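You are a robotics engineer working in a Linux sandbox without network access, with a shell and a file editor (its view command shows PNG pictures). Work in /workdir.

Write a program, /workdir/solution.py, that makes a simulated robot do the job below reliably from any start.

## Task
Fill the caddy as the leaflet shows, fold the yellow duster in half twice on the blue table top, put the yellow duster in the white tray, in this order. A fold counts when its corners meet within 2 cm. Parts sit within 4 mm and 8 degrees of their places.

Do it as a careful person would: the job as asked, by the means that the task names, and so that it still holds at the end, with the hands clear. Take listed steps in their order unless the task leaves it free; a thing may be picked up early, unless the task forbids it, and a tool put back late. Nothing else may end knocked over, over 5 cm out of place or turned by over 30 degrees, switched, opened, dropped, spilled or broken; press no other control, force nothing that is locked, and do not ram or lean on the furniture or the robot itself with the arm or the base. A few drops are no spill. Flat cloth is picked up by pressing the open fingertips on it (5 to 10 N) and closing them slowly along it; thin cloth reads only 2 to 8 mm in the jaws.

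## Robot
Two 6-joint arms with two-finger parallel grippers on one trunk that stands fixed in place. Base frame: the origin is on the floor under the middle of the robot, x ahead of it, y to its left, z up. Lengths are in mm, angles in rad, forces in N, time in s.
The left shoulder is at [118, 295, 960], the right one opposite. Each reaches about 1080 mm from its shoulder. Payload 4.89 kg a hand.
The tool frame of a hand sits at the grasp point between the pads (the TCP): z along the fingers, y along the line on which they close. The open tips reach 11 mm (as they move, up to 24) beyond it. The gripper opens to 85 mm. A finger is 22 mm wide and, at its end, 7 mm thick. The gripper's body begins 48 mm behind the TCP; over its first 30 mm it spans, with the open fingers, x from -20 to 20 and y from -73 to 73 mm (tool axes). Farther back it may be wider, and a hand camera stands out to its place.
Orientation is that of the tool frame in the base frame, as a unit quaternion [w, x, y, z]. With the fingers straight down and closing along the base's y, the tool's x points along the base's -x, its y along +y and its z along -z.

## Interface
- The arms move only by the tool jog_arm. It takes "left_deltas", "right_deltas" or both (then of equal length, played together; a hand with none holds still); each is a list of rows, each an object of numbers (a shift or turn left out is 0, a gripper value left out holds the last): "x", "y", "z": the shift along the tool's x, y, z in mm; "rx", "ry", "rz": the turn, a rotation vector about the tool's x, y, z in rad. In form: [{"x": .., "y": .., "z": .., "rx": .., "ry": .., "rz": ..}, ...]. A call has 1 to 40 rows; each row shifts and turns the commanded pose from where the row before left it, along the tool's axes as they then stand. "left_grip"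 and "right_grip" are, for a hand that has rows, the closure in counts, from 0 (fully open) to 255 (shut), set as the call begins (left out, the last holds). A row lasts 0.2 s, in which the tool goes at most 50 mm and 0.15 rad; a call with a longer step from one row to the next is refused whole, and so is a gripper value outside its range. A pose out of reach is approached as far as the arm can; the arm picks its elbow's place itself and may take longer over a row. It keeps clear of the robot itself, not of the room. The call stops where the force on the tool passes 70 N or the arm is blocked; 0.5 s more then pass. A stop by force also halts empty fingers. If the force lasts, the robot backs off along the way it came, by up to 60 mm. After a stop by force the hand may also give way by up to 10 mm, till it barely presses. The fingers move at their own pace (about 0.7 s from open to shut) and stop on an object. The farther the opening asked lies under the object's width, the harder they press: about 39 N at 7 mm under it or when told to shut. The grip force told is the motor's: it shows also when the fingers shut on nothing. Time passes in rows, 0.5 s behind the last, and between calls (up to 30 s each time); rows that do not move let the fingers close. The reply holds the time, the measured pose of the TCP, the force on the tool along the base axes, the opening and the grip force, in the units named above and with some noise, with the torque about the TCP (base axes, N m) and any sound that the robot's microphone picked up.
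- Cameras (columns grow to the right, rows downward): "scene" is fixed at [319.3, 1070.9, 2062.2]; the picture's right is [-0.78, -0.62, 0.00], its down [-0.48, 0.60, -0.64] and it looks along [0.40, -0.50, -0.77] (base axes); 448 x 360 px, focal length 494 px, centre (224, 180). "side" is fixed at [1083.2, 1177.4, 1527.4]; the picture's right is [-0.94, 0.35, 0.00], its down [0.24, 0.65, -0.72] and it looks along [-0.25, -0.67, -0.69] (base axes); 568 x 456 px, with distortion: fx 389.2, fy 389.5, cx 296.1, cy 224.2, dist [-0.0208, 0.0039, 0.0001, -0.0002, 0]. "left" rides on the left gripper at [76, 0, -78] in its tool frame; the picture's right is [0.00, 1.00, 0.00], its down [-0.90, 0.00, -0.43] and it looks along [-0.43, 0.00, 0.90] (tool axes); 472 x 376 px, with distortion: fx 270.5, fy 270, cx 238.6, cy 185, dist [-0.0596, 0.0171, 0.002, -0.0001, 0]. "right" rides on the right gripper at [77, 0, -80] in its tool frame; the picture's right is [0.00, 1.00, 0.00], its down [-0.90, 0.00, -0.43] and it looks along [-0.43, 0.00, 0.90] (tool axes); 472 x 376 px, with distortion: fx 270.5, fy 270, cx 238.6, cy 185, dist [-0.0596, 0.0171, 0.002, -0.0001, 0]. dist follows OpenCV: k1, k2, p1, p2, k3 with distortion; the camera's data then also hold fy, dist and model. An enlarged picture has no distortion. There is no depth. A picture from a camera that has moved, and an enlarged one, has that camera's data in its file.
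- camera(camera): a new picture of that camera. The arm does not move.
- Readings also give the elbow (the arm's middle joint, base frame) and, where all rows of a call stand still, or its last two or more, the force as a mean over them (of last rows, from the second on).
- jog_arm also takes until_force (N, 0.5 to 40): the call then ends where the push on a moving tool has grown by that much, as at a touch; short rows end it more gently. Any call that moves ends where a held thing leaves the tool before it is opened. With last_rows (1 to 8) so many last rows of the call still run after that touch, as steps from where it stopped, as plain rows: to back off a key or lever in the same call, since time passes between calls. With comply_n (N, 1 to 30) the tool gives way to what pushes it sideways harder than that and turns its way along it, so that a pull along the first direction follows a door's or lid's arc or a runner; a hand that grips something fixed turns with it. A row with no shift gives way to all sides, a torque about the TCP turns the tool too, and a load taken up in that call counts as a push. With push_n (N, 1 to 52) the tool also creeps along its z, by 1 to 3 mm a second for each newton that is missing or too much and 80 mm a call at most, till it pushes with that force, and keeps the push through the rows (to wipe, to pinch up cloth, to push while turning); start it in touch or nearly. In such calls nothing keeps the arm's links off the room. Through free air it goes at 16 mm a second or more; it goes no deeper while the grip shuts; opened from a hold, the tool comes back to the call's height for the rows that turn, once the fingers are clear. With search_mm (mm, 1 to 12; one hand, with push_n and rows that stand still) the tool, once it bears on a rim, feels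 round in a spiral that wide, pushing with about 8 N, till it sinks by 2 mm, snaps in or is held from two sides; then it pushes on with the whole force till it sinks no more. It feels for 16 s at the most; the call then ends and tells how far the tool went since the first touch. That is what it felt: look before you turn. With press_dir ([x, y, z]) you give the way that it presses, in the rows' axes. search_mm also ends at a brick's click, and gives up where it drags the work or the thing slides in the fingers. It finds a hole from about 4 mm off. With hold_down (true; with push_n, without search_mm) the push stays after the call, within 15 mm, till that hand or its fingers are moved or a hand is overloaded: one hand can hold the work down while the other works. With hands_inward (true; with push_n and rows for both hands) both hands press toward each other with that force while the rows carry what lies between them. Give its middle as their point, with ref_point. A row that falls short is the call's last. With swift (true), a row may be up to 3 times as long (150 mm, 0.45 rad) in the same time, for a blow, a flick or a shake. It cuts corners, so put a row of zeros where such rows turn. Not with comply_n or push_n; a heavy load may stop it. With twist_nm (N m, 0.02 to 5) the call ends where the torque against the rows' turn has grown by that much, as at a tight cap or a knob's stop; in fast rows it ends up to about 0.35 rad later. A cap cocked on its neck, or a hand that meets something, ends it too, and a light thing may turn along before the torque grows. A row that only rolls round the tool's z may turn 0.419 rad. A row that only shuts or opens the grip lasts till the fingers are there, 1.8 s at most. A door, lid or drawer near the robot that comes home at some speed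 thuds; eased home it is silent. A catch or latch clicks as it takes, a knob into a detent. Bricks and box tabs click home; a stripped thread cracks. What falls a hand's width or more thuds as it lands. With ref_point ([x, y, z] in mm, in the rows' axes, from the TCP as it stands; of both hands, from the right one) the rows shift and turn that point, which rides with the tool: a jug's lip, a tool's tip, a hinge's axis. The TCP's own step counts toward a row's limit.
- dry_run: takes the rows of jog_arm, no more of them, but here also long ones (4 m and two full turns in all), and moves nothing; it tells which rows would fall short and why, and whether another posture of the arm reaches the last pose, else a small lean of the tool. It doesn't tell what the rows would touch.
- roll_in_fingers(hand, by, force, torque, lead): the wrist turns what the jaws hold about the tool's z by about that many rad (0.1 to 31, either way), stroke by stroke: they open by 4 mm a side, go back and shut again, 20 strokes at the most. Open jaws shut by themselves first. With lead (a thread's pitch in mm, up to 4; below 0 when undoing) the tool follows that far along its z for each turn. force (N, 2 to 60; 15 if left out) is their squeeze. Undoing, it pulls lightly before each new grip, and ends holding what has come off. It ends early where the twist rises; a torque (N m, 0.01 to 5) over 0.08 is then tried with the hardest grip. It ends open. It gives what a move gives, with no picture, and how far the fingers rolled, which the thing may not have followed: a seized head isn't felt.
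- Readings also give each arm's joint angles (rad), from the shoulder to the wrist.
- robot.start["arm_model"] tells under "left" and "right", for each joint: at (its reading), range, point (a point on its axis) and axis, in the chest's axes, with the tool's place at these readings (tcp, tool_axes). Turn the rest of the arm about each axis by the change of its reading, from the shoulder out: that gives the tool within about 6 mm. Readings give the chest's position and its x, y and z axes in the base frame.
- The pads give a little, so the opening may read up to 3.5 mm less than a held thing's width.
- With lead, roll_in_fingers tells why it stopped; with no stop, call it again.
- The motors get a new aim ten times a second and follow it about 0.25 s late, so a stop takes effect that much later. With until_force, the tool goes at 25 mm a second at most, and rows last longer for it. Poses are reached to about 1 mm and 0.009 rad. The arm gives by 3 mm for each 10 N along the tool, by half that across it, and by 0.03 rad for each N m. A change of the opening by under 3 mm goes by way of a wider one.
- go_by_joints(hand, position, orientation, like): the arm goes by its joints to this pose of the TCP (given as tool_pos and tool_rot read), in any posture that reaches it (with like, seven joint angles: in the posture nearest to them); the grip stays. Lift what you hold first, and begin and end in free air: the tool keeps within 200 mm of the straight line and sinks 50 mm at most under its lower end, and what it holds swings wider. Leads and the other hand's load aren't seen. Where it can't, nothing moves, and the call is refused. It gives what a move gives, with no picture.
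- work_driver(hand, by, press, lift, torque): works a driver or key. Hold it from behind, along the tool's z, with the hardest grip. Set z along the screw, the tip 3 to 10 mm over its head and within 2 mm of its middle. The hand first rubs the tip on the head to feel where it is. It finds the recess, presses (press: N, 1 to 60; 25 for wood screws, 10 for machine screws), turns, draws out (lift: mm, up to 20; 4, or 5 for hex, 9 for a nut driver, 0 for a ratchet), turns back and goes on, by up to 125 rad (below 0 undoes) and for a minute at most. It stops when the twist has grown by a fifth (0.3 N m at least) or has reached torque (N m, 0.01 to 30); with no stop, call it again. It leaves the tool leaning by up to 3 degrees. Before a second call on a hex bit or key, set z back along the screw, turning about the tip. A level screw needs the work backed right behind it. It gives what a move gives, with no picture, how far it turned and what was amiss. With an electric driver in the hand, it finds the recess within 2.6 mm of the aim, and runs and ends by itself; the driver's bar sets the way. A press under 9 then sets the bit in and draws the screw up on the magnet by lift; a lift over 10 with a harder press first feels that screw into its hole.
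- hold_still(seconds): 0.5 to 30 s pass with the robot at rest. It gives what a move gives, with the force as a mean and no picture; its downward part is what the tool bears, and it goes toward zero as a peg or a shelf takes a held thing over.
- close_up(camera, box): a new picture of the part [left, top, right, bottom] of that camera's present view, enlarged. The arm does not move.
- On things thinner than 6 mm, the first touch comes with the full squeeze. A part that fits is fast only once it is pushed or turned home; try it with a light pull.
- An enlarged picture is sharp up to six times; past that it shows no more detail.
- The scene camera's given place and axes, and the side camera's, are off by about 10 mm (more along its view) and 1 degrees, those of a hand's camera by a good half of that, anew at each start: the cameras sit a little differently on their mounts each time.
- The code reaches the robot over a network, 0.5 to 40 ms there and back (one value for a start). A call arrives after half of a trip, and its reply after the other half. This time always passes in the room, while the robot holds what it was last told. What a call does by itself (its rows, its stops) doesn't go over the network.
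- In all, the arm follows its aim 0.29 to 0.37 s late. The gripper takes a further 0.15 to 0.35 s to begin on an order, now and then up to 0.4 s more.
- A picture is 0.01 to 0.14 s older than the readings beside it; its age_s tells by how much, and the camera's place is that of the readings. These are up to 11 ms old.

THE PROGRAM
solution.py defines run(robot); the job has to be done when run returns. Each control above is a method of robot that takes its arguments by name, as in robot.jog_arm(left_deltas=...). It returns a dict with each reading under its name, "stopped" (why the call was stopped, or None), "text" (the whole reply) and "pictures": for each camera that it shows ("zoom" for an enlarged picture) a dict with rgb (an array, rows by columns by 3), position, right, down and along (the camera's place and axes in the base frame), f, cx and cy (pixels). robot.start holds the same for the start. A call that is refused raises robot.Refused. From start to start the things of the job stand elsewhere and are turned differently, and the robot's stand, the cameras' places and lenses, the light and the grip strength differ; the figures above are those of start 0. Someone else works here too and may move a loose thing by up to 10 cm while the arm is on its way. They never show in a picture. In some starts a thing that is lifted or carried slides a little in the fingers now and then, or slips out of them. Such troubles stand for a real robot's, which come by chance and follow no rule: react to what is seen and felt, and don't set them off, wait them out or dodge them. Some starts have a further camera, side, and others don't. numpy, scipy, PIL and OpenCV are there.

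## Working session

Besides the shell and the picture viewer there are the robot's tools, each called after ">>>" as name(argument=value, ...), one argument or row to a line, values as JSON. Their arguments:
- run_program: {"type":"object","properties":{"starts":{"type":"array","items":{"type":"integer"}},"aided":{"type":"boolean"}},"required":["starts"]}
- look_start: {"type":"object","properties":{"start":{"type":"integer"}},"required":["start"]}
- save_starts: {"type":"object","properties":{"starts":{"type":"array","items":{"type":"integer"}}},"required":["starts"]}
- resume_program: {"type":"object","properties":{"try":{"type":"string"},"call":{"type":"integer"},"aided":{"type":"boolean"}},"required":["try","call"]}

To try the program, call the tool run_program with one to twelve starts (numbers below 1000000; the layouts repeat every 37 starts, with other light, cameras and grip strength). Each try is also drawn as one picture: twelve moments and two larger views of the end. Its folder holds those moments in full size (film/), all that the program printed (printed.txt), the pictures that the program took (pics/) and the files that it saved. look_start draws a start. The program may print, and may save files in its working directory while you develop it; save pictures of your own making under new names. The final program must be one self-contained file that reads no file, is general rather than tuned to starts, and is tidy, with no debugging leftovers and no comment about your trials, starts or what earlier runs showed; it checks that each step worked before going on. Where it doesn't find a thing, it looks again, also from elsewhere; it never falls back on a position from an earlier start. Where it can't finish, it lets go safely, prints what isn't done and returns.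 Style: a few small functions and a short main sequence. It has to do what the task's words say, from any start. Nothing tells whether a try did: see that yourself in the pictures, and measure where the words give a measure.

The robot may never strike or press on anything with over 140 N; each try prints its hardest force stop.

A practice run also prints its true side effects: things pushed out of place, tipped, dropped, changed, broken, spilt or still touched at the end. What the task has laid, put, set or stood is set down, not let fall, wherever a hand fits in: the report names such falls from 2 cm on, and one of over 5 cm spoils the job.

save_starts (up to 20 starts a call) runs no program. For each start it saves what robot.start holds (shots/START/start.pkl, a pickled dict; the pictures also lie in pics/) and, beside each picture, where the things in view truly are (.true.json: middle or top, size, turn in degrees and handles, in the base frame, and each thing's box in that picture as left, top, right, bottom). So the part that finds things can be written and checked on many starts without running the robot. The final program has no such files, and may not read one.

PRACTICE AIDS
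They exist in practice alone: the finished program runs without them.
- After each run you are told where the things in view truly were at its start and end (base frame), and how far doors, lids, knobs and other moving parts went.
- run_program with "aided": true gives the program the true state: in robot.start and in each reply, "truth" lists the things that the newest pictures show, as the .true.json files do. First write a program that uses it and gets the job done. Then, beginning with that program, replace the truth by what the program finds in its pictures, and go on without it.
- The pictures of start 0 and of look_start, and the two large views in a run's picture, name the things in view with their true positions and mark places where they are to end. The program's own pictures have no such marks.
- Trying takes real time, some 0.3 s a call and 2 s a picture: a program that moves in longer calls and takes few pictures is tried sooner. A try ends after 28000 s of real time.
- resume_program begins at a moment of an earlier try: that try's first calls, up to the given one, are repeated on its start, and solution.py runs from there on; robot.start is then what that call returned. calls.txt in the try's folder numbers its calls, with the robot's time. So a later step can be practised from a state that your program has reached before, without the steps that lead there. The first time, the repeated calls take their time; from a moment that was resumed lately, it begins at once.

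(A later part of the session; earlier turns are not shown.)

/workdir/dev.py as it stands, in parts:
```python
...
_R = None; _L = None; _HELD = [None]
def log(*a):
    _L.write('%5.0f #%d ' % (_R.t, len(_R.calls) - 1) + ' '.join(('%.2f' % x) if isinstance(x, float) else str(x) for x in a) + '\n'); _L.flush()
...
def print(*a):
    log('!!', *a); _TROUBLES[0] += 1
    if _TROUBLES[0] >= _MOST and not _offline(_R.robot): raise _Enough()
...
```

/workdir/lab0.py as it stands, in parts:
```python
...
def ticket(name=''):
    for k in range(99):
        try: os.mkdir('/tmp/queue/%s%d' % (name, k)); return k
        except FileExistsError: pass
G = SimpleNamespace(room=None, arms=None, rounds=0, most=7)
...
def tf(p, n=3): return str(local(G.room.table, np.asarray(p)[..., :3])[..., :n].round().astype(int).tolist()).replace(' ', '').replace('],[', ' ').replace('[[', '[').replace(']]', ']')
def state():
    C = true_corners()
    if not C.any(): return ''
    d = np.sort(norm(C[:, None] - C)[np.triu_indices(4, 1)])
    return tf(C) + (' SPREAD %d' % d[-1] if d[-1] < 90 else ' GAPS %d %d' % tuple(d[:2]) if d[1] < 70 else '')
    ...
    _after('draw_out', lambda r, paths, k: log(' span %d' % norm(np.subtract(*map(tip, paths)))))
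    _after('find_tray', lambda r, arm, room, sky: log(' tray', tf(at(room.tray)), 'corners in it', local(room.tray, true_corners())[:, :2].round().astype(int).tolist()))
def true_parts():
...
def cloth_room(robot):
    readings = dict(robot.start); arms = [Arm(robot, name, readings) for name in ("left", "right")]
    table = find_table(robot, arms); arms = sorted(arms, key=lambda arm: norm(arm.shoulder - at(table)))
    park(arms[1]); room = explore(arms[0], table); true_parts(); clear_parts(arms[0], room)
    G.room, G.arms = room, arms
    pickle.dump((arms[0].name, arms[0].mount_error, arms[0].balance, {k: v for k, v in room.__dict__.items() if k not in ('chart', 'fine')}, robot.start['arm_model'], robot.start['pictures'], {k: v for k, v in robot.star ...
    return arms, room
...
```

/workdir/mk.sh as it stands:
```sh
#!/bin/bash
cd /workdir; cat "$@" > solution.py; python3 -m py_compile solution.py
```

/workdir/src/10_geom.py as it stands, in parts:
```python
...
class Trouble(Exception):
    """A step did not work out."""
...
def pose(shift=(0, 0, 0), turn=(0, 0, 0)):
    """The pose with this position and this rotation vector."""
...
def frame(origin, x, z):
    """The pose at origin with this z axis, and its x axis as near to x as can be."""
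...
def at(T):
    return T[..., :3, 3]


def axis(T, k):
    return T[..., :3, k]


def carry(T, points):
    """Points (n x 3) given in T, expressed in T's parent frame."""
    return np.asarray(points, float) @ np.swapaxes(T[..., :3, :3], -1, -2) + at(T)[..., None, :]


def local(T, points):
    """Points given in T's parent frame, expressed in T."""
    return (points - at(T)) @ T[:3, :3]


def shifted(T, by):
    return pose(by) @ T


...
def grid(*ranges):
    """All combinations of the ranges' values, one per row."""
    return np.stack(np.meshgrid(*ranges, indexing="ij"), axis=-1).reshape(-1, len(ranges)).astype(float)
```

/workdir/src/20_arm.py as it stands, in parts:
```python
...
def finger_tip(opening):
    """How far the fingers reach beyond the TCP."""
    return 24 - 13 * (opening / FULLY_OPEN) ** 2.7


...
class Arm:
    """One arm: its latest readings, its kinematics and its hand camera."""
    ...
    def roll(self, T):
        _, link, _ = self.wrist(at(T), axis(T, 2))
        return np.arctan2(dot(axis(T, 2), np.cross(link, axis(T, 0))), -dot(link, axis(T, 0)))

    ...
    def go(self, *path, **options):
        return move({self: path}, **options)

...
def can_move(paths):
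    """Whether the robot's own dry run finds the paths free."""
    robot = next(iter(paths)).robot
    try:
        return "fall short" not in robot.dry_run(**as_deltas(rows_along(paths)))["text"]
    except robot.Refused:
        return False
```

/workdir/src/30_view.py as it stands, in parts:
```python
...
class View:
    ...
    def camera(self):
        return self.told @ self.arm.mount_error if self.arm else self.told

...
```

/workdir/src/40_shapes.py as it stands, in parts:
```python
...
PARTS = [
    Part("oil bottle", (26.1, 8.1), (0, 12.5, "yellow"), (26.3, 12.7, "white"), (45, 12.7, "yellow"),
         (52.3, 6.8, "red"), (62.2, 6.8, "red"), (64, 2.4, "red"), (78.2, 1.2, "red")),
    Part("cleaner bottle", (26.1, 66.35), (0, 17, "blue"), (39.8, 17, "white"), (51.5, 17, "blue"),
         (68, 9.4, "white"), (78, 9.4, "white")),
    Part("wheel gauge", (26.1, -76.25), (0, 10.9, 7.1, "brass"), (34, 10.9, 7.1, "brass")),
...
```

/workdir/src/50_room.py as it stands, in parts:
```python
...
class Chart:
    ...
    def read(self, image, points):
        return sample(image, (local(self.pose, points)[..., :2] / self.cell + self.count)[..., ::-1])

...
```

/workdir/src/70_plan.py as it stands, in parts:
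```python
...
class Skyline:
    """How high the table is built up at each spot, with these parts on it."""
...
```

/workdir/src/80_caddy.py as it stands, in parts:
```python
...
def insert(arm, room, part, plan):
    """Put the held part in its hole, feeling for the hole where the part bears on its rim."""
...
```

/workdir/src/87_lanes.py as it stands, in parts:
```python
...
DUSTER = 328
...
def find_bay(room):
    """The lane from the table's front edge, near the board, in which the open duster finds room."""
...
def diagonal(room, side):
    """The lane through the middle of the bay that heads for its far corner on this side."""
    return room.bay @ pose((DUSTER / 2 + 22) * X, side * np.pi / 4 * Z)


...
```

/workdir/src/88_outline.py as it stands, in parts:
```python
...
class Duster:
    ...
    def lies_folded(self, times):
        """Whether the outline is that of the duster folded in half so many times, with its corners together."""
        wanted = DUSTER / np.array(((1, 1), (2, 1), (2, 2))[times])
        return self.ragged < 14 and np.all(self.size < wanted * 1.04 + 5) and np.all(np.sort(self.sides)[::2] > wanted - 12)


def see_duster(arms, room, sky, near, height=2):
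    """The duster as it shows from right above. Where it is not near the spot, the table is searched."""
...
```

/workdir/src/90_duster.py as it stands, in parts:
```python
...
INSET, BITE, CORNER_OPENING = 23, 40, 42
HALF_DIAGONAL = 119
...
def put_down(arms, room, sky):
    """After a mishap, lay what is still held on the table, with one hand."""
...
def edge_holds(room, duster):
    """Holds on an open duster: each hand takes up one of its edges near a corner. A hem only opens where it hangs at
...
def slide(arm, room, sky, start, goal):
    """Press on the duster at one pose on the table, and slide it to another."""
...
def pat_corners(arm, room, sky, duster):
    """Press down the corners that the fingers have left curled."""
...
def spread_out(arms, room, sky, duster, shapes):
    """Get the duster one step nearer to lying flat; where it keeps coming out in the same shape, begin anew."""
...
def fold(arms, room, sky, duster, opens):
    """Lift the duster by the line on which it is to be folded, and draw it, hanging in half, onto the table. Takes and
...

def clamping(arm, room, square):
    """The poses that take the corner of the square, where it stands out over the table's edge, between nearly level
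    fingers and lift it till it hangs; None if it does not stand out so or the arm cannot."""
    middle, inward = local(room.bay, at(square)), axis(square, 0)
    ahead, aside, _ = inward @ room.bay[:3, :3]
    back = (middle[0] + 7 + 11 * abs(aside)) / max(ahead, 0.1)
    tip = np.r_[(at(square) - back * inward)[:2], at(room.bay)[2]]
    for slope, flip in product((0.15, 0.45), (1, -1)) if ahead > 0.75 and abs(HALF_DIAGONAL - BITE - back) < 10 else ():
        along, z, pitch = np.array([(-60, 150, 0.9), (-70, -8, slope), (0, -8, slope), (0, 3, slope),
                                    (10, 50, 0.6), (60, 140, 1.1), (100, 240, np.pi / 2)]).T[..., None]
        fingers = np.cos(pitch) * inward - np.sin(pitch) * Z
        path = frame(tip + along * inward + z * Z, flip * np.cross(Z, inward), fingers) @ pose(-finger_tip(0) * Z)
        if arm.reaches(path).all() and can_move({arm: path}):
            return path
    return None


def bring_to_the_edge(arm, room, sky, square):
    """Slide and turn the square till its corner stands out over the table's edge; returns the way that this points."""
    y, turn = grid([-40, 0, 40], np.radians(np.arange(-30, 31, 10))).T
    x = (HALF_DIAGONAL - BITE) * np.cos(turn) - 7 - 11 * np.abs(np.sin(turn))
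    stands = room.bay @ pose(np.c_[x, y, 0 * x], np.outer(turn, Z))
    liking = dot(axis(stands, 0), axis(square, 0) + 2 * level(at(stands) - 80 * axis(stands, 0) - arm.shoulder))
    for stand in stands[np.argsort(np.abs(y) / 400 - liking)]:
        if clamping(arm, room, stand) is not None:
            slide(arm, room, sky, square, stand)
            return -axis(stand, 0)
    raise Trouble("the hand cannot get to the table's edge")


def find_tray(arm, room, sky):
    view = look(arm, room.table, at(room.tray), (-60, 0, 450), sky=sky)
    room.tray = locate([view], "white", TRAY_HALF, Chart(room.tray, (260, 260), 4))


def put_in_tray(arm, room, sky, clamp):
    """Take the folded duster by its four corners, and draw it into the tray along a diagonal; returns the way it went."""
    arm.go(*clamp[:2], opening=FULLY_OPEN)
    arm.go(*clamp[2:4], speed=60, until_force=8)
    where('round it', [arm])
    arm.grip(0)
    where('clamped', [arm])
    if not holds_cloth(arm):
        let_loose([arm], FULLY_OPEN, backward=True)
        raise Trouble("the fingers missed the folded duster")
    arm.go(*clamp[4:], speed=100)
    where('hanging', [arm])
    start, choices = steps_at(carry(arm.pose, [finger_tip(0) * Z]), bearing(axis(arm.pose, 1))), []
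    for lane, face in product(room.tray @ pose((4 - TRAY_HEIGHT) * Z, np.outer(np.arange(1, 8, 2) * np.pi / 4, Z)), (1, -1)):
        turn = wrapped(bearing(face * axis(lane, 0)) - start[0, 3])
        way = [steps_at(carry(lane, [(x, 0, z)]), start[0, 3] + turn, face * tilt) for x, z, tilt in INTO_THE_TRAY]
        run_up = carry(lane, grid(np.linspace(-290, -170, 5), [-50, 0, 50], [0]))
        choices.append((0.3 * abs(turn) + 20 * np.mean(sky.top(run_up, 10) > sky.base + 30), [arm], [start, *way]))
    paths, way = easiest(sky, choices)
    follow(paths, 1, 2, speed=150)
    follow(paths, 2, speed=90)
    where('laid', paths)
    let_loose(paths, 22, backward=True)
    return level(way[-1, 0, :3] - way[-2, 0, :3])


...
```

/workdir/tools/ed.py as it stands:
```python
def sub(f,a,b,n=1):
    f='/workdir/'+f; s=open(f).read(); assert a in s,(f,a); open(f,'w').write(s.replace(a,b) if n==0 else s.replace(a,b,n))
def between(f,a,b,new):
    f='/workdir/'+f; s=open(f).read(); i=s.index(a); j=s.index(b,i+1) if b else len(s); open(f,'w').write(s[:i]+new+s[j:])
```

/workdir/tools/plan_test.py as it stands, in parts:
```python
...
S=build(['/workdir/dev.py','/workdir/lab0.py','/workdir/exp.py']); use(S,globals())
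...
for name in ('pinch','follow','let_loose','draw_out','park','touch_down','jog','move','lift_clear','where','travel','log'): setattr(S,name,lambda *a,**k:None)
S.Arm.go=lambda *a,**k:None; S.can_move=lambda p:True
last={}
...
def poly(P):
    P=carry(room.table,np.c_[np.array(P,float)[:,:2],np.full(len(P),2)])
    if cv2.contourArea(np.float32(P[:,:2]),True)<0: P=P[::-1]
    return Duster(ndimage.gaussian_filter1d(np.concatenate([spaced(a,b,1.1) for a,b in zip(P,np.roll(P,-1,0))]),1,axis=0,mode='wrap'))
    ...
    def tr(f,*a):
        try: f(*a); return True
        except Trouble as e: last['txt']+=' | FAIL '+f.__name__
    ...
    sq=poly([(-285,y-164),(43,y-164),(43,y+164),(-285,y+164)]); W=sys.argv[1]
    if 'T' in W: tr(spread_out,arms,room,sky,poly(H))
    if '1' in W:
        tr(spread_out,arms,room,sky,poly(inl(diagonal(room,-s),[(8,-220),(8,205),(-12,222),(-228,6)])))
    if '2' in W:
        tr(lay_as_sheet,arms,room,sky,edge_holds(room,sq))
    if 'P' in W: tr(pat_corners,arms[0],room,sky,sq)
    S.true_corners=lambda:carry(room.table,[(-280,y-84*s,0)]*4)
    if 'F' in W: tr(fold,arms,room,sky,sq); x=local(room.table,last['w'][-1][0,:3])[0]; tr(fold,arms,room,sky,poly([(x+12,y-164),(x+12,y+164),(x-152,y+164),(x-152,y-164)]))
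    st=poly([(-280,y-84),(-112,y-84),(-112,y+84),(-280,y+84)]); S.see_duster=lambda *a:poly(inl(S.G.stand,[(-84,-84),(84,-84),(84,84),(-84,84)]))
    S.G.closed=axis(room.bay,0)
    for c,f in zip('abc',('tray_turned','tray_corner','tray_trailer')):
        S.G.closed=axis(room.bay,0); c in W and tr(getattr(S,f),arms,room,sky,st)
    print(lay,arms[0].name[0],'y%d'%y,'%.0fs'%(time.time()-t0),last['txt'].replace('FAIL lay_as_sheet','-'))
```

```bash
cd /workdir
python3 - <<'EOF'
import sys; sys.path.insert(0,'tools')
from ed import *
f='src/90_duster.py'
between(f,'def clamping','def find_tray','''def clamping(arm, room, square):
    """The poses that swing the open hand round the square's corner, where it stands out over the table's edge, and lift
    it till it hangs; None if it does not stand out so or the arm cannot."""
    middle, inward = local(room.bay, at(square)), axis(square, 0)
    ahead, aside, _ = inward @ room.bay[:3, :3]
    back = (middle[0] + 7 + 11 * abs(aside)) / max(ahead, 0.1)
    tip = np.r_[(at(square) - back * inward)[:2], at(room.bay)[2]]
    for slope, flip in product((0.4, 0.55, 0.7), (1, -1)) if ahead > 0.75 and abs(HALF_DIAGONAL - BITE - back) < 10 else ():
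        along, z, pitch = np.array([(-20, 130, 1.3), (-20, 0, 1.2), (-15, -14, 0.85), (4, -14, slope), (0, 3, slope),
                                    (10, 50, 0.8), (60, 140, 1.2), (100, 240, np.pi / 2)]).T[..., None]
        fingers = np.cos(pitch) * inward - np.sin(pitch) * Z
        path = frame(tip + along * inward + z * Z, flip * np.cross(Z, inward), fingers) @ pose(-finger_tip(0) * Z)
        if np.abs(arm.roll(path)).max() < 2 and all(can_move({arm: shifted(path, -spare * inward)}) for spare in (0, 20)):
            return path
    return None


def bring_to_the_edge(arm, room, sky, square):
    """Slide and turn the square till its corner stands out over the table's edge; returns the way that this points."""
    for y, turn in grid([-45, 0], [0.26, 0, 0.5]):
        x = (HALF_DIAGONAL - BITE) * np.cos(turn) - 7 - 11 * np.sin(turn)
        stand = room.bay @ pose((x, y * arm.side, 0), turn * arm.side * Z)
        if clamping(arm, room, stand) is not None:
            slide(arm, room, sky, square, stand)
            return -axis(stand, 0)
    raise Trouble("the hand cannot get to the table's edge")


''')
sub(f,'''    arm.go(*clamp[2:4], speed=60, until_force=8)
''','''    arm.go(*clamp[2:5], speed=50)
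''')
sub(f,'clamp[4:]','clamp[5:]')
sub('lab0.py',"lambda r, arm, room, sky: log(' tray'","lambda r, arm, room, sky: log(' tray'")
EOF
cat > exp.py <<'EOF'

_MOST = 4
WHICH, BESIDE, STROKE, OPEN = 0, 40, False, (70, 70)
def where(tag, paths):
    arm = next(iter(paths)); _R.camera(camera=arm.name)
    log('  ' + tag, state(), 'tips', tf([tip(a) for a in paths]), *['%.1f' % a.opening for a in paths])
def _run(robot):
    global WHICH, BESIDE, STROKE, OPEN
    arms, room = cloth_room(robot); arm = arms[0]
    k = ticket(arm.name); G.most = 30
    WHICH, BESIDE = (0 if arm.side > 0 or k in (1, 4) else 1), (36, 48)[k // 3]
    STROKE, OPEN = k % 2 == 1, ((70, 70), (70, 70), (39, 70))[k % 3]
    log('variant', k, 'which', WHICH, BESIDE, 'stroke', STROKE, OPEN)
    room.duster[:], room.bay = False, find_bay(room); near = carry(room.bay, [DUSTER / 2 * X])[0]
    made, patted, opens, shapes, spreads, slid = 0, False, np.zeros(3), [], 0, 0
    for n in range(24):
        sky = Skyline(room, PARTS)
        try:
            duster = see_duster(arms, room, sky, near, 2 + 3 * made)
            if not patted and (made or duster.share > 0.97 and duster.ragged < 22):
                pat_corners(arm, room, sky, duster); patted = True
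            elif made == 0 and not duster.lies_folded(0):
                spreads += 1
                if spreads > 7: return
                patted = False; spread_out(arms, room, sky, duster, shapes)
            elif made < 2:
                opens = fold(arms, room, sky, duster, opens); made += 1; patted = False
                near = carry(room.bay, [DUSTER / 4 * X])[0]
            else:
                square = duster.square(opens); clamp = clamping(arm, room, square)
                if clamp is None:
                    slid += 1
                    if slid > 2: return
                    find_tray(arm, room, sky); opens = bring_to_the_edge(arm, room, sky, square)
                else:
                    log('slope %.2f' % np.arcsin(-clamp[4][2, 2]))
                    put_in_tray(arm, room, sky, clamp); duster = see_duster(arms, room, sky, at(room.tray), 12); find_tray(arm, room, sky); return
        except Trouble as trouble:
            print(trouble)
            with suppress(Trouble): put_down(arms, room, sky)
EOF
./mk.sh src/[0-9]*.py dev.py lab0.py exp.py
python3 - <<'EOF'
s=open('/workdir/tools/plan_test.py').read()
a=s.index("    if 'T' in W"); b=s.index("    print(lay,arms[0]")
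s=s[:a]+'''    if 'T' in W:
        for S.WHICH in (0,1): tr(spread_out,arms,room,sky,poly(H),[])
    if '1' in W: tr(spread_out,arms,room,sky,poly(inl(diagonal(room,-s),[(8,-220),(8,205),(-12,222),(-228,6)])),[])
    if '2' in W: tr(lay_as_sheet,arms,room,sky,edge_holds(room,sq))
    if 'P' in W: tr(pat_corners,arms[0],room,sky,sq)
    if 'F' in W:
        for S.STROKE in (False,True):
            tr(fold,arms,room,sky,sq,np.zeros(3)); tr(lambda:last.update(o=fold(arms,room,sky,poly([(-125,y-167),(-125,y+167),(-291,y+167),(-291,y-167)]),-axis(room.bay,0))))
            last['txt']+=' opens %s'%(last['o']@room.table[:3,:3]).round(1)
    if 'C' in W:
        st=poly([(-290,y-84),(-122,y-84),(-122,y+84),(-290,y+84)]); q=st.square(-axis(room.bay,0)-s*axis(room.bay,1)); got=[]; s0=S.slide; S.slide=lambda *a:(got.append(a[-1]),s0(*a))
        tr(bring_to_the_edge,arms[0],room,sky,q); S.slide=s0; c=clamping(arms[0],room,got[0]); keep=dict(rd)
        rd[arms[0].name+'_tool_pos']=at(c[-1]); rd[arms[0].name+'_tool_rot']=np.roll(Rotation.from_matrix(c[-1][:3,:3]).as_quat(),1); S.holds_cloth=lambda a:True
        tr(put_in_tray,arms[0],room,sky,c); last['txt']+=' tray %s end tilt %.2f'%(tf(at(room.tray)),np.arccos(-last['p'][arms[0]][-1][2,2])); rd.update(keep)
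'''+s[b:]
s=s.replace("S.Arm.go=lambda","S.Arm.grip=S.Arm.go=lambda")
open('/workdir/tools/plan_test.py','w').write(s)
EOF
OFFLINE=1 python3 tools/plan_test.py TF 15 22 6 2>&1 | cut -c1-900; OFFLINE=1 python3 tools/plan_test.py C 15 7 10 34 20 22 17 6 28 4 18 12 2>&1 | cut -c1-300
```

```text
15 l y-32 6s  | lr -216,-12 -73,-96>17,109 -265,-173 [7, 31] | lr -215,21 -105,-105>17,109 -265,-173 [0, 14] | lr 20,-32 -262,-32>-145,112 -145,-176 [34, 23] | lr -148,-32 -268,-32>-180,30 -180,-94 [39, 36] | l -205,-32>-171,-32 [0] opens [-1. -1.  0.] | lr 20,-32 -262,-32>-235,112 -235,-176 [10, 7] | l -260,-32>-171,-32 [0] | lr -148,-32 -268,-32>-235,30 -235,-94 [23, 22] | l -260,-32>-171,-32 [0] opens [-1. -1.  0.]
22 l y-32 6s  | lr -216,-12 -73,-96>17,109 -265,-173 [10, 46] | lr -215,21 -105,-105>17,109 -265,-173 [10, 29] | lr -121,109 -121,-173>-190,112 -190,-176 [34, 17] | l -215,-32>-171,-32 [0] | lr -148,-32 -268,-32>-235,30 -235,-94 [42, 26] | l -260,-32>-171,-32 [0] opens [-1. -1.  0.] | lr -121,109 -121,-173>-235,112 -235,-176 [0, 10] | l -260,-32>-171,-32 [0] | lr -148,-32 -268,-32>-235,30 -235,-94 [22, 23] | l -260,-32>-171,-32 [0] opens [-1. -1.  0.]
6 r y-32 6s  | rl -105,-105 -215,21>17,-173 -265,109 [7, 29] | rl -73,-96 -197,-25>17,-173 -265,109 [0, 33] | rl 20,-32 -262,-32>-235,-176 -235,112 [34, 14] | r -260,-32>-171,-32 [0] | rl -148,-32 -268,-32>-235,-94 -235,30 [39, 16] | r -260,-32>-171,-32 [0] opens [-1.  1.  0.] | rl 20,-32 -262,-32>-235,-176 -235,112 [0, 14] | r -260,-32>-171,-32 [0] | rl -148,-32 -268,-32>-235,-94 -235,30 [22, 21] | r -260,-32>-171,-32 [0] opens [-1.  1.  0.]
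15 l y-32 0s  | l -206,-32>-243,-77 [0] | l -223,-72>-20,-283 [32] tray [-65,-348] end tilt 0.56
7 l y-32 0s  | l -206,-32>-243,-77 [0] | l -223,-72>-50,-349 [29] tray [-110,-401] end tilt 0.47
10 l y-32 0s  | l -206,-32>-243,-77 [0] | l -223,-72>-2,-344 [29] tray [-51,-406] end tilt 0.37
34 l y-32 0s  | l -206,-32>-243,-77 [0] | l -223,-72>-125,-500 [38] tray [-77,-437] end tilt 0.67
20 l y-24 0s  | l -206,-24>-243,-69 [0] | l -223,-64>0,-309 [29] tray [-76,-331] end tilt 0.52
22 l y-32 0s  | l -206,-32>-243,-77 [0] | l -223,-72>-21,-313 [40] tray [-74,-372] end tilt 0.67
17 r y-32 0s  | r -206,-32>-243,13 [0] | r -223,8>-85,-424 [31] tray [-146,-374] end tilt 0.55
6 r y-32 0s  | r -206,-32>-243,13 [0] | r -223,8>-31,-368 [31] tray [-108,-384] end tilt 0.55
28 r y-32 0s  | r -206,-32>-243,13 [0] | r -223,8>-62,-428 [31] tray [-104,-361] end tilt 0.55
4 r y-32 0s  | r -206,-32>-243,13 [0] | r -223,8>-43,-396 [31] tray [-114,-432] end tilt 0.55
18 r y-32 0s  | r -206,-32>-243,13 [0] | r -223,8>25,-440 [31] tray [-51,-417] end tilt 0.55
12 r y-28 0s  | r -206,-28>-243,17 [0] | r -223,12>6,-378 [31] tray [-57,-330] end tilt 0.55
```

```bash
cd /workdir; ./mk.sh src/[0-9]*.py dev.py lab0.py exp.py; rm -rf /tmp/queue; mkdir /tmp/queue
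```

```text
(no output)
```

>>> run_program(
  starts=[15,7,10,34,20,22,17,6,28,4,18,12],
  aided=true,
)

```text
start 15: the program ran to its end; ended at 657 s after 361 calls; force stops 0; side effects: duster on the floor; picture: runs/041_start15/film.png
truly, at the start (base frame, mm): cleaner bottle middle [593.0, 442.0, 779.0], turned -50.0 degrees; oil bottle middle [611.0, 381.0, 779.0], turned -110.0 degrees; graphite tube middle [730.0, 525.0, 794.0], turned -90.0 degrees; wheel gauge middle [678.0, 523.0, 766.0], turned 179.0 degrees; grease pot middle [706.0, 424.0, 766.0], turned 86.0 degrees; abrasive block middle [617.0, 504.0, 765.0], turned -155.0 degrees; wheel brush middle [604.0, 748.0, 758.0], turned -70.0 degrees; yellow duster middle [723.0, 195.0, 758.0], its own corners [[765.0, 220.0, 741.0], [810.0, 153.0, 763.0], [641.0, 191.0, 741.0], [654.0, 284.0, 741.0]], 23% lying open; blue table top top [880.0, 250.0, 740.0], turned -90.0 degrees; white tray inside top [815.0, -98.0, 744.0], turned -80.0 degrees; white tray middle [815.0, -98.0, 751.0], turned -80.0 degrees; small parts board middle [765.0, 520.0, 744.0], turned -90.0 degrees
truly, at the end (base frame, mm): cleaner bottle middle [675.0, 691.0, 779.0], turned -50.0 degrees; oil bottle middle [620.0, 691.0, 779.0], turned -110.0 degrees; graphite tube middle [730.0, 525.0, 794.0], turned -90.0 degrees; wheel gauge middle [678.0, 523.0, 766.0], turned 180.0 degrees; grease pot middle [729.0, 691.0, 757.0], turned 86.0 degrees; abrasive block middle [617.0, 504.0, 765.0], turned -155.0 degrees; wheel brush middle [604.0, 748.0, 758.0], turned -70.0 degrees; yellow duster middle [547.0, 229.0, 10.0], its own corners [[659.0, 216.0, 10.0], [645.0, 178.0, 2.0], [505.0, 152.0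, 1.0], [613.0, 183.0, 3.0]], 25% lying open; blue table top top [880.0, 250.0, 740.0], turned -90.0 degrees; white tray inside top [815.0, -98.0, 744.0], turned -80.0 degrees; track care caddy middle [848.0, 520.0, 760.0], turned -90.0 degrees; small parts board middle [765.0, 520.0, 744.0], turned -90.0 degrees; caddy leaflet middle [1060.0, 624.0, 873.0], turned -89.0 degrees

start 7: the program ran to its end; ended at 581 s after 314 calls; force stops 0; side effects: none; picture: runs/041_start7/film.png
truly, at the start (base frame, mm): cleaner bottle middle [730.0, 492.0, 788.0], turned -90.0 degrees; oil bottle middle [720.0, 360.0, 788.0], turned -25.0 degrees; graphite tube middle [730.0, 425.0, 794.0], turned -90.0 degrees; wheel gauge middle [587.0, 400.0, 751.0], turned 139.0 degrees; grease pot middle [815.0, 203.0, 757.0], turned 7.0 degrees; abrasive block middle [730.0, 200.0, 756.0], turned -85.0 degrees; wheel brush middle [661.0, 404.0, 767.0], turned -16.0 degrees; yellow duster middle [723.0, 95.0, 758.0], its own corners [[765.0, 120.0, 741.0], [810.0, 53.0, 763.0], [641.0, 91.0, 741.0], [654.0, 184.0, 741.0]], 23% lying open; blue table top top [880.0, 150.0, 740.0], turned -90.0 degrees; white tray inside top [770.0, -251.0, 744.0], turned -94.0 degrees; small parts board middle [765.0, 420.0, 744.0], turned -90.0 degrees; white tray middle [770.0, -251.0, 751.0], turned -94.0 degrees; track care caddy middle [848.0, 420.0, 760.0], turned -90.0 degrees
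truly, at the end (base frame, mm): cleaner bottle middle [730.0, 492.0, 788.0], turned -90.0 degrees; oil bottle middle [720.0, 360.0, 788.0], turned -25.0 degrees; graphite tube middle [730.0, 425.0, 794.0], turned -90.0 degrees; wheel gauge middle [587.0, 400.0, 751.0], turned 139.0 degrees; grease pot middle [619.0, 588.0, 757.0], turned 7.0 degrees; abrasive block middle [671.0, 588.0, 756.0], turned -85.0 degrees; wheel brush middle [661.0, 404.0, 767.0], turned -16.0 degrees; yellow duster middle [752.0, -257.0, 751.0], its own corners [[846.0, -190.0, 764.0], [852.0, -187.0, 765.0], [844.0, -158.0, 751.0], [577.0, -276.0, 759.0]], 35% lying open; blue table top top [880.0, 150.0, 740.0], turned -90.0 degrees; white tray inside top [770.0, -251.0, 744.0], turned -94.0 degrees; white tray middle [770.0, -251.0, 751.0], turned -94.0 degrees

start 10: the program ran to its end; ended at 625 s after 340 calls; force stops 0; side effects: none; picture: runs/041_start10/film.png
truly, at the start (base frame, mm): cleaner bottle middle [730.0, 592.0, 788.0], turned -90.0 degrees; oil bottle middle [680.0, 435.0, 788.0], turned -23.0 degrees; graphite tube middle [730.0, 525.0, 794.0], turned -90.0 degrees; wheel gauge middle [650.0, 600.0, 766.0], turned -90.0 degrees; grease pot middle [743.0, 311.0, 757.0], turned -134.0 degrees; abrasive block middle [614.0, 362.0, 756.0], turned 76.0 degrees; wheel brush middle [617.0, 460.0, 767.0], turned 89.0 degrees; yellow duster middle [723.0, 195.0, 758.0], its own corners [[765.0, 220.0, 741.0], [810.0, 153.0, 763.0], [641.0, 191.0, 741.0], [654.0, 284.0, 741.0]], 23% lying open; blue table top top [880.0, 250.0, 740.0], turned -90.0 degrees; white tray inside top [829.0, -156.0, 744.0], turned -83.0 degrees
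truly, at the end (base frame, mm): cleaner bottle middle [730.0, 592.0, 788.0], turned -90.0 degrees; oil bottle middle [620.0, 688.0, 779.0], turned -23.0 degrees; graphite tube middle [730.0, 525.0, 794.0], turned -90.0 degrees; wheel gauge middle [650.0, 600.0, 766.0], turned -90.0 degrees; grease pot middle [674.0, 690.0, 757.0], turned -134.0 degrees; abrasive block middle [732.0, 688.0, 756.0], turned 76.0 degrees; wheel brush middle [617.0, 460.0, 767.0], turned 89.0 degrees; yellow duster middle [831.0, -233.0, 756.0], its own corners [[683.0, -318.0, 741.0], [875.0, -99.0, 759.0], [865.0, -65.0, 747.0], [718.0, -276.0, 753.0]], 34% lying open; blue table top top [880.0, 250.0, 740.0], turned -90.0 degrees; white tray inside top [829.0, -156.0, 744.0], turned -83.0 degrees; white tray middle [829.0, -156.0, 751.0], turned -83.0 degrees

start 34: the program ran to its end; ended at 620 s after 341 calls; force stops 0; side effects: none; picture: runs/041_start34/film.png
truly, at the start (base frame, mm): cleaner bottle middle [730.0, 492.0, 788.0], turned -90.0 degrees; oil bottle middle [802.0, 193.0, 779.0], turned -23.0 degrees; graphite tube middle [730.0, 425.0, 794.0], turned -90.0 degrees; wheel gauge middle [738.0, 249.0, 757.0], turned -38.0 degrees; grease pot middle [746.0, 364.0, 766.0], turned 69.0 degrees; abrasive block middle [645.0, 411.0, 765.0], turned -15.0 degrees; wheel brush middle [676.0, 233.0, 758.0], turned 60.0 degrees; yellow duster middle [723.0, 95.0, 758.0], its own corners [[765.0, 120.0, 741.0], [810.0, 53.0, 763.0], [641.0, 91.0, 741.0], [654.0, 184.0, 741.0]], 23% lying open; blue table top top [880.0, 150.0, 740.0], turned -90.0 degrees; white tray inside top [803.0, -287.0, 744.0], turned -82.0 degrees; small parts board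 middle [765.0, 420.0, 744.0], turned -90.0 degrees; track care caddy middle [848.0, 420.0, 760.0], turned -90.0 degrees
truly, at the end (base frame, mm): cleaner bottle middle [730.0, 492.0, 788.0], turned -90.0 degrees; oil bottle middle [620.0, 590.0, 779.0], turned -23.0 degrees; graphite tube middle [730.0, 425.0, 794.0], turned -90.0 degrees; wheel gauge middle [727.0, 588.0, 757.0], turned -38.0 degrees; grease pot middle [746.0, 364.0, 766.0], turned 69.0 degrees; abrasive block middle [645.0, 411.0, 765.0], turned -15.0 degrees; wheel brush middle [676.0, 587.0, 758.0], turned 59.0 degrees; yellow duster middle [802.0, -305.0, 749.0], its own corners [[724.0, -384.0, 745.0], [730.0, -361.0, 769.0], [708.0, -363.0, 754.0], [720.0, -378.0, 745.0]], 26% lying open; blue table top top [880.0, 150.0, 740.0], turned -90.0 degrees; white tray inside top [803.0, -287.0, 744.0], turned -82.0 degrees; white tray middle [803.0, -287.0, 751.0], turned -82.0 degrees

start 20: the program ran to its end; ended at 648 s after 356 calls; force stops 0; side effects: duster on the floor; picture: runs/041_start20/film.png
truly, at the start (base frame, mm): cleaner bottle middle [780.0, 592.0, 788.0], turned -90.0 degrees; oil bottle middle [666.0, 479.0, 788.0], turned 108.0 degrees; graphite tube middle [780.0, 525.0, 794.0], turned -90.0 degrees; wheel gauge middle [772.0, 483.0, 766.0], turned -57.0 degrees; grease pot middle [669.0, 350.0, 757.0], turned 162.0 degrees; abrasive block middle [748.0, 412.0, 765.0], turned -179.0 degrees; wheel brush middle [815.0, 450.0, 767.0], turned 92.0 degrees; yellow duster middle [773.0, 195.0, 758.0], its own corners [[815.0, 220.0, 741.0], [860.0, 153.0, 763.0], [691.0, 191.0, 741.0], [704.0, 284.0, 741.0]], 23% lying open; blue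 table top top [930.0, 250.0, 740.0], turned -90.0 degrees; white tray inside top [854.0, -81.0, 744.0], turned -119.0 degrees; white tray middle [854.0, -81.0, 751.0], turned -119.0 degrees; track rubber middle [390.0, 870.0, 760.0], turned 15.0 degrees; small parts board middle [815.0, 520.0, 744.0], turned -90.0 degrees
truly, at the end (base frame, mm): cleaner bottle middle [780.0, 592.0, 788.0], turned -90.0 degrees; oil bottle middle [666.0, 479.0, 788.0], turned 108.0 degrees; graphite tube middle [780.0, 525.0, 794.0], turned -90.0 degrees; wheel gauge middle [772.0, 483.0, 766.0], turned -57.0 degrees; grease pot middle [778.0, 689.0, 757.0], turned 162.0 degrees; abrasive block middle [714.0, 694.0, 756.0], turned -175.0 degrees; wheel brush middle [666.0, 690.0, 758.0], turned 92.0 degrees; yellow duster middle [629.0, 221.0, 19.0], its own corners [[672.0, 128.0, 1.0], [583.0, 146.0, 13.0], [703.0, 154.0, 3.0], [647.0, 139.0, 7.0]], 20% lying open; blue table top top [930.0, 250.0, 740.0], turned -90.0 degrees; white tray inside top [854.0, -81.0, 744.0], turned -119.0 degrees; track care caddy middle [898.0, 520.0, 760.0], turned -90.0 degrees; small parts board middle [815.0, 520.0, 744.0], turned -90.0 degrees; caddy leaflet middle [1113.0, 620.0, 873.0], turned -90.0 degrees

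start 22: the program ran to its end; ended at 551 s after 307 calls; force stops 0; side effects: none; picture: runs/041_start22/film.png
truly, at the start (base frame, mm): cleaner bottle middle [830.0, 542.0, 788.0], turned -90.0 degrees; oil bottle middle [724.0, 366.0, 788.0], turned -9.0 degrees; graphite tube middle [830.0, 475.0, 794.0], turned -90.0 degrees; wheel gauge middle [871.0, 392.0, 766.0], turned -2.0 degrees; grease pot middle [730.0, 429.0, 766.0], turned -8.0 degrees; abrasive block middle [959.0, 297.0, 756.0], turned -47.0 degrees; wheel brush middle [787.0, 475.0, 767.0], turned -90.0 degrees; yellow duster middle [823.0, 145.0, 758.0], its own corners [[865.0, 170.0, 741.0], [910.0, 103.0, 763.0], [741.0, 141.0, 741.0], [754.0, 234.0, 741.0]], 23% lying open; blue table top top [980.0, 200.0, 740.0], turned -90.0 degrees; white tray inside top [906.0, -172.0, 744.0], turned -87.0 degrees; small parts board middle [865.0, 470.0, 744.0], turned -90.0 degrees
truly, at the end (base frame, mm): cleaner bottle middle [830.0, 542.0, 788.0], turned -90.0 degrees; oil bottle middle [781.0, 345.0, 752.0], turned 85.0 degrees; graphite tube middle [830.0, 475.0, 794.0], turned -90.0 degrees; wheel gauge middle [769.0, 638.0, 757.0], turned -2.0 degrees; grease pot middle [730.0, 429.0, 766.0], turned -8.0 degrees; abrasive block middle [830.0, 641.0, 756.0], turned -47.0 degrees; wheel brush middle [787.0, 475.0, 767.0], turned -90.0 degrees; yellow duster middle [873.0, 190.0, 742.0], its own corners [[1046.0, 31.0, 751.0], [716.0, 20.0, 751.0], [702.0, 351.0, 751.0], [1024.0, 351.0, 747.0]], 97% lying open; blue table top top [980.0, 200.0, 740.0], turned -90.0 degrees; white tray inside top [906.0, -172.0, 744.0], turned -87.0 degrees

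start 17: the program ran to its end; ended at 628 s after 346 calls; force stops 0; side effects: duster on the floor; picture: runs/041_start17/film.png
truly, at the start (base frame, mm): cleaner bottle middle [726.0, -237.0, 788.0], turned -160.0 degrees; oil bottle middle [655.0, -151.0, 752.0], turned 45.0 degrees; graphite tube middle [817.0, -215.0, 794.0], turned -135.0 degrees; wheel gauge middle [822.0, -261.0, 766.0], turned 83.0 degrees; grease pot middle [761.0, -304.0, 766.0], turned 12.0 degrees; abrasive block middle [614.0, -270.0, 756.0], turned 98.0 degrees; wheel brush middle [725.0, -129.0, 764.0], turned 136.0 degrees; yellow duster middle [579.0, -444.0, 758.0], its own corners [[626.0, -456.0, 741.0], [610.0, -535.0, 763.0], [518.0, -388.0, 741.0], [592.0, -332.0, 741.0]], 23% lying open; blue table top top [729.0, -516.0, 740.0], turned -135.0 degrees; white tray inside top [361.0, -677.0, 744.0], turned -129.0 degrees; white tray middle [361.0, -677.0, 751.0], turned -129.0 degrees
truly, at the end (base frame, mm): cleaner bottle middle [670.0, -814.0, 779.0], turned -160.0 degrees; oil bottle middle [655.0, -151.0, 752.0], turned 45.0 degrees; graphite tube middle [817.0, -215.0, 794.0], turned -135.0 degrees; wheel gauge middle [822.0, -261.0, 766.0], turned 83.0 degrees; grease pot middle [630.0, -856.0, 757.0], turned 13.0 degrees; abrasive block middle [585.0, -898.0, 756.0], turned 98.0 degrees; wheel brush middle [725.0, -129.0, 764.0], turned 136.0 degrees; yellow duster middle [466.0, -282.0, 7.0], its own corners [[542.0, -193.0, 3.0], [596.0, -266.0, 11.0], [588.0, -291.0, 1.0], [543.0, -236.0, 4.0]], 31% lying open; blue table top top [729.0, -516.0, 740.0], turned -135.0 degrees; white tray inside top [361.0, -677.0, 744.0], turned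 -129.0 degrees; track care caddy middle [897.0, -302.0, 760.0], turned -135.0 degrees; small parts board middle [838.0, -244.0, 744.0], turned -135.0 degrees; caddy leaflet middle [1077.0, -414.0, 873.0], turned -139.0 degrees

start 6: the program ran to its end; ended at 241 s after 134 calls; force stops 0; side effects: duster is still touched; picture: runs/041_start6/film.png
truly, at the start (base frame, mm): cleaner bottle middle [900.0, -203.0, 788.0], turned -135.0 degrees; oil bottle middle [791.0, -444.0, 779.0], turned 134.0 degrees; graphite tube middle [852.0, -251.0, 794.0], turned -135.0 degrees; wheel gauge middle [679.0, -229.0, 751.0], turned -119.0 degrees; grease pot middle [821.0, -313.0, 766.0], turned 53.0 degrees; abrasive block middle [791.0, -185.0, 765.0], turned -135.0 degrees; wheel brush middle [755.0, -232.0, 767.0], turned 135.0 degrees; yellow duster middle [614.0, -480.0, 758.0], its own corners [[661.0, -491.0, 741.0], [646.0, -570.0, 763.0], [553.0, -424.0, 741.0], [628.0, -368.0, 741.0]], 23% lying open; blue table top top [764.0, -551.0, 740.0], turned -135.0 degrees; white tray inside top [416.0, -746.0, 744.0], turned -168.0 degrees; white tray middle [416.0, -746.0, 751.0], turned -168.0 degrees; model shunter middle [633.0, 654.0, 794.0], turned -45.0 degrees; open wagon middle [763.0, 524.0, 785.0], turned -45.0 degrees
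truly, at the end (base frame, mm): cleaner bottle middle [900.0, -203.0, 788.0], turned -135.0 degrees; oil bottle middle [709.0, -847.0, 779.0], turned 133.0 degrees; graphite tube middle [852.0, -251.0, 794.0], turned -135.0 degrees; wheel gauge middle [660.0, -890.0, 751.0], turned -119.0 degrees; grease pot middle [821.0, -313.0, 766.0], turned 53.0 degrees; abrasive block middle [791.0, -185.0, 765.0], turned -135.0 degrees; wheel brush middle [755.0, -232.0, 767.0], turned 135.0 degrees; yellow duster middle [455.0, 441.0, 888.0], its own corners [[413.0, 392.0, 819.0], [462.0, 429.0, 753.0], [397.0, 470.0, 818.0], [461.0, 463.0, 1069.0]], 12% lying open; blue table top top [764.0, -551.0, 740.0], turned -135.0 degrees; white tray inside top [416.0, -746.0, 744.0], turned -168.0 degrees; track care caddy middle [932.0, -338.0, 760.0], turned -135.0 degrees; small parts board middle [873.0, -279.0, 744.0], turned -135.0 degrees; caddy leaflet middle [1097.0, -441.0, 873.0], turned -138.0 degrees; model shunter middle [633.0, 654.0, 794.0], turned -45.0 degrees

start 28: the program ran to its end; ended at 302 s after 154 calls; force stops 0; side effects: none; picture: runs/041_start28/film.png
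truly, at the start (base frame, mm): cleaner bottle middle [899.0, -133.0, 788.0], turned -135.0 degrees; oil bottle middle [721.0, -155.0, 788.0], turned -78.0 degrees; graphite tube middle [852.0, -180.0, 794.0], turned -135.0 degrees; wheel gauge middle [659.0, -189.0, 757.0], turned 5.0 degrees; grease pot middle [822.0, -239.0, 766.0], turned 89.0 degrees; abrasive block middle [791.0, -114.0, 765.0], turned -135.0 degrees; wheel brush middle [763.0, -298.0, 748.0], turned 154.0 degrees; yellow duster middle [614.0, -409.0, 758.0], its own corners [[661.0, -421.0, 741.0], [646.0, -499.0, 763.0], [553.0, -353.0, 741.0], [628.0, -297.0, 741.0]], 23% lying open; blue table top top [764.0, -481.0, 740.0], turned -135.0 degrees; white tray inside top [435.0, -663.0, 744.0], turned -148.0 degrees; white tray middle [435.0, -663.0, 751.0], turned -148.0 degrees
truly, at the end (base frame, mm): cleaner bottle middle [895.0, -138.0, 788.0], turned -134.0 degrees; oil bottle middle [706.0, -778.0, 779.0], turned -78.0 degrees; graphite tube middle [848.0, -186.0, 794.0], turned -134.0 degrees; wheel gauge middle [665.0, -820.0, 757.0], turned 5.0 degrees; grease pot middle [819.0, -248.0, 766.0], turned 90.0 degrees; abrasive block middle [785.0, -122.0, 765.0], turned -134.0 degrees; wheel brush middle [619.0, -863.0, 748.0], turned 154.0 degrees; yellow duster middle [524.0, -367.0, 727.0], its own corners [[359.0, -435.0, 741.0], [584.0, -549.0, 764.0], [584.0, -226.0, 747.0], [530.0, -276.0, 577.0]], 53% lying open; blue table top top [764.0, -481.0, 740.0], turned -135.0 degrees; white tray inside top [435.0, -663.0, 744.0], turned -148.0 degrees; white tray middle [435.0, -663.0, 751.0], turned -148.0 degrees; small parts board middle [870.0, -214.0, 744.0], turned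 -134.0 degrees

start 4: the program ran to its end; ended at 794 s after 435 calls; force stops 0; side effects: duster on the floor; picture: runs/041_start4/film.png
truly, at the start (base frame, mm): cleaner bottle middle [829.0, -203.0, 788.0], turned -135.0 degrees; oil bottle middle [666.0, -340.0, 779.0], turned -28.0 degrees; graphite tube middle [781.0, -251.0, 794.0], turned -135.0 degrees; wheel gauge middle [689.0, -267.0, 766.0], turned 101.0 degrees; grease pot middle [731.0, -324.0, 766.0], turned 30.0 degrees; abrasive block middle [690.0, -208.0, 765.0], turned -123.0 degrees; wheel brush middle [586.0, -367.0, 758.0], turned 179.0 degrees; yellow duster middle [544.0, -480.0, 758.0], its own corners [[591.0, -491.0, 741.0], [575.0, -570.0, 763.0], [487.0, -424.0, 741.0], [556.0, -366.0, 741.0]], 23% lying open; blue table top top [693.0, -551.0, 740.0], turned -135.0 degrees; white tray inside top [307.0, -776.0, 744.0], turned -153.0 degrees; white tray middle [307.0, -776.0, 751.0], turned -153.0 degrees; green t-shirt middle [791.0, -692.0, 775.0], its own corners (two of the hem, then the upper outer ends) [[738.0, -632.0, 742.0], [804.0, -672.0, 741.0], [734.0, -773.0, 741.0], [800.0, -597.0, 743.0]], the middle of its top edge [820.0, -794.0, 742.0], 18% lying open; track rubber middle [749.0, 269.0, 760.0], turned -30.0 degrees
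truly, at the end (base frame, mm): cleaner bottle middle [829.0, -203.0, 788.0], turned -135.0 degrees; oil bottle middle [637.0, -849.0, 779.0], turned -28.0 degrees; graphite tube middle [782.0, -251.0, 794.0], turned -135.0 degrees; wheel gauge middle [690.0, -272.0, 766.0], turned 101.0 degrees; grease pot middle [552.0, -934.0, 757.0], turned 30.0 degrees; abrasive block middle [714.0, -229.0, 759.0], turned -139.0 degrees; wheel brush middle [510.0, -977.0, 758.0], turned 179.0 degrees; yellow duster middle [441.0, -381.0, 22.0], its own corners [[467.0, -264.0, 6.0], [567.0, -392.0, 1.0], [537.0, -391.0, 5.0], [486.0, -357.0, 1.0]], 23% lying open; blue table top top [693.0, -551.0, 740.0], turned -135.0 degrees; white tray inside top [307.0, -776.0, 744.0], turned -153.0 degrees; track care caddy middle [861.0, -338.0, 760.0], turned -135.0 degrees; small parts board middle [803.0, -279.0, 744.0], turned -135.0 degrees; caddy leaflet middle [1056.0, -410.0, 873.0], turned -137.0 degrees

start 18: the program ran to its end; ended at 647 s after 342 calls; force stops 0; side effects: duster on the floor; picture: runs/041_start18/film.png
truly, at the start (base frame, mm): cleaner bottle middle [829.0, -203.0, 788.0], turned -135.0 degrees; oil bottle middle [633.0, -399.0, 779.0], turned -160.0 degrees; graphite tube middle [781.0, -251.0, 794.0], turned -135.0 degrees; wheel gauge middle [674.0, -150.0, 757.0], turned -48.0 degrees; grease pot middle [589.0, -281.0, 757.0], turned 141.0 degrees; abrasive block middle [733.0, -302.0, 765.0], turned -92.0 degrees; wheel brush middle [838.0, -21.0, 758.0], turned -156.0 degrees; yellow duster middle [543.0, -480.0, 758.0], its own corners [[591.0, -491.0, 741.0], [575.0, -570.0, 763.0], [483.0, -424.0, 741.0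], [557.0, -368.0, 741.0]], 23% lying open; blue table top top [693.0, -551.0, 740.0], turned -135.0 degrees; white tray inside top [362.0, -810.0, 744.0], turned -107.0 degrees; white tray middle [362.0, -810.0, 751.0], turned -107.0 degrees; small parts board middle [803.0, -279.0, 744.0], turned -135.0 degrees
truly, at the end (base frame, mm): cleaner bottle middle [829.0, -203.0, 788.0], turned -135.0 degrees; oil bottle middle [634.0, -849.0, 779.0], turned -160.0 degrees; graphite tube middle [781.0, -251.0, 794.0], turned -135.0 degrees; wheel gauge middle [674.0, -150.0, 757.0], turned -48.0 degrees; grease pot middle [595.0, -889.0, 757.0], turned 141.0 degrees; abrasive block middle [733.0, -302.0, 765.0], turned -92.0 degrees; wheel brush middle [838.0, -21.0, 758.0], turned -156.0 degrees; yellow duster middle [446.0, -330.0, 14.0], its own corners [[563.0, -376.0, 1.0], [478.0, -313.0, 1.0], [524.0, -388.0, 1.0], [540.0, -357.0, 1.0]], 24% lying open; blue table top top [693.0, -551.0, 740.0], turned -135.0 degrees; white tray inside top [362.0, -810.0, 744.0], turned -107.0 degrees; track care caddy middle [861.0, -338.0, 760.0], turned -135.0 degrees; small parts board middle [803.0, -279.0, 744.0], turned -135.0 degrees; caddy leaflet middle [1080.0, -418.0, 873.0], turned -134.0 degrees

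start 12: the program ran to its end; ended at 384 s after 195 calls; force stops 0; side effects: duster on the floor; picture: runs/041_start12/film.png
truly, at the start (base frame, mm): cleaner bottle middle [829.0, -203.0, 788.0], turned -135.0 degrees; oil bottle middle [613.0, -336.0, 779.0], turned -123.0 degrees; graphite tube middle [781.0, -251.0, 794.0], turned -135.0 degrees; wheel gauge middle [709.0, -254.0, 766.0], turned 164.0 degrees; grease pot middle [671.0, -184.0, 763.0], turned -140.0 degrees; abrasive block middle [685.0, -370.0, 750.0], turned 168.0 degrees; wheel brush middle [541.0, -330.0, 758.0], turned 31.0 degrees; yellow duster middle [543.0, -480.0, 758.0], its own corners [[591.0, -491.0, 741.0], [575.0, -570.0, 763.0], [483.0, -424.0, 741.0], [557.0, -368.0, 741.0]], 23% lying open; blue table top top [693.0, -551.0, 740.0], turned -135.0 degrees; white tray inside top [419.0, -744.0, 744.0], turned -127.0 degrees; white tray middle [419.0, -744.0, 751.0], turned -127.0 degrees; green t-shirt middle [791.0, -692.0, 775.0], its own corners (two of the hem, then the upper outer ends) [[738.0, -632.0, 742.0], [804.0, -672.0, 741.0], [734.0, -773.0, 741.0], [800.0, -597.0, 743.0]], the middle of its top edge [820.0, -794.0, 742.0], 18% lying open
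truly, at the end (base frame, mm): cleaner bottle middle [829.0, -203.0, 788.0], turned -135.0 degrees; oil bottle middle [658.0, -757.0, 752.0], turned 20.0 degrees; graphite tube middle [781.0, -251.0, 794.0], turned -135.0 degrees; wheel gauge middle [709.0, -254.0, 766.0], turned 164.0 degrees; grease pot middle [671.0, -184.0, 763.0], turned -140.0 degrees; abrasive block middle [552.0, -933.0, 750.0], turned 168.0 degrees; wheel brush middle [594.0, -892.0, 758.0], turned 30.0 degrees; yellow duster middle [493.0, -234.0, 8.0], its own corners [[302.0, -210.0, 1.0], [416.0, -432.0, 6.0], [625.0, -293.0, 5.0], [596.0, -120.0, 17.0]], 57% lying open; blue table top top [693.0, -551.0, 740.0], turned -135.0 degrees; white tray inside top [413.0, -748.0, 744.0], turned -128.0 degrees; track care caddy middle [861.0, -338.0, 760.0], turned -135.0 degrees; small parts board middle [803.0, -279.0, 744.0], turned -135.0 degrees; caddy leaflet middle [1068.0, -420.0, 873.0], turned -130.0 degrees
```

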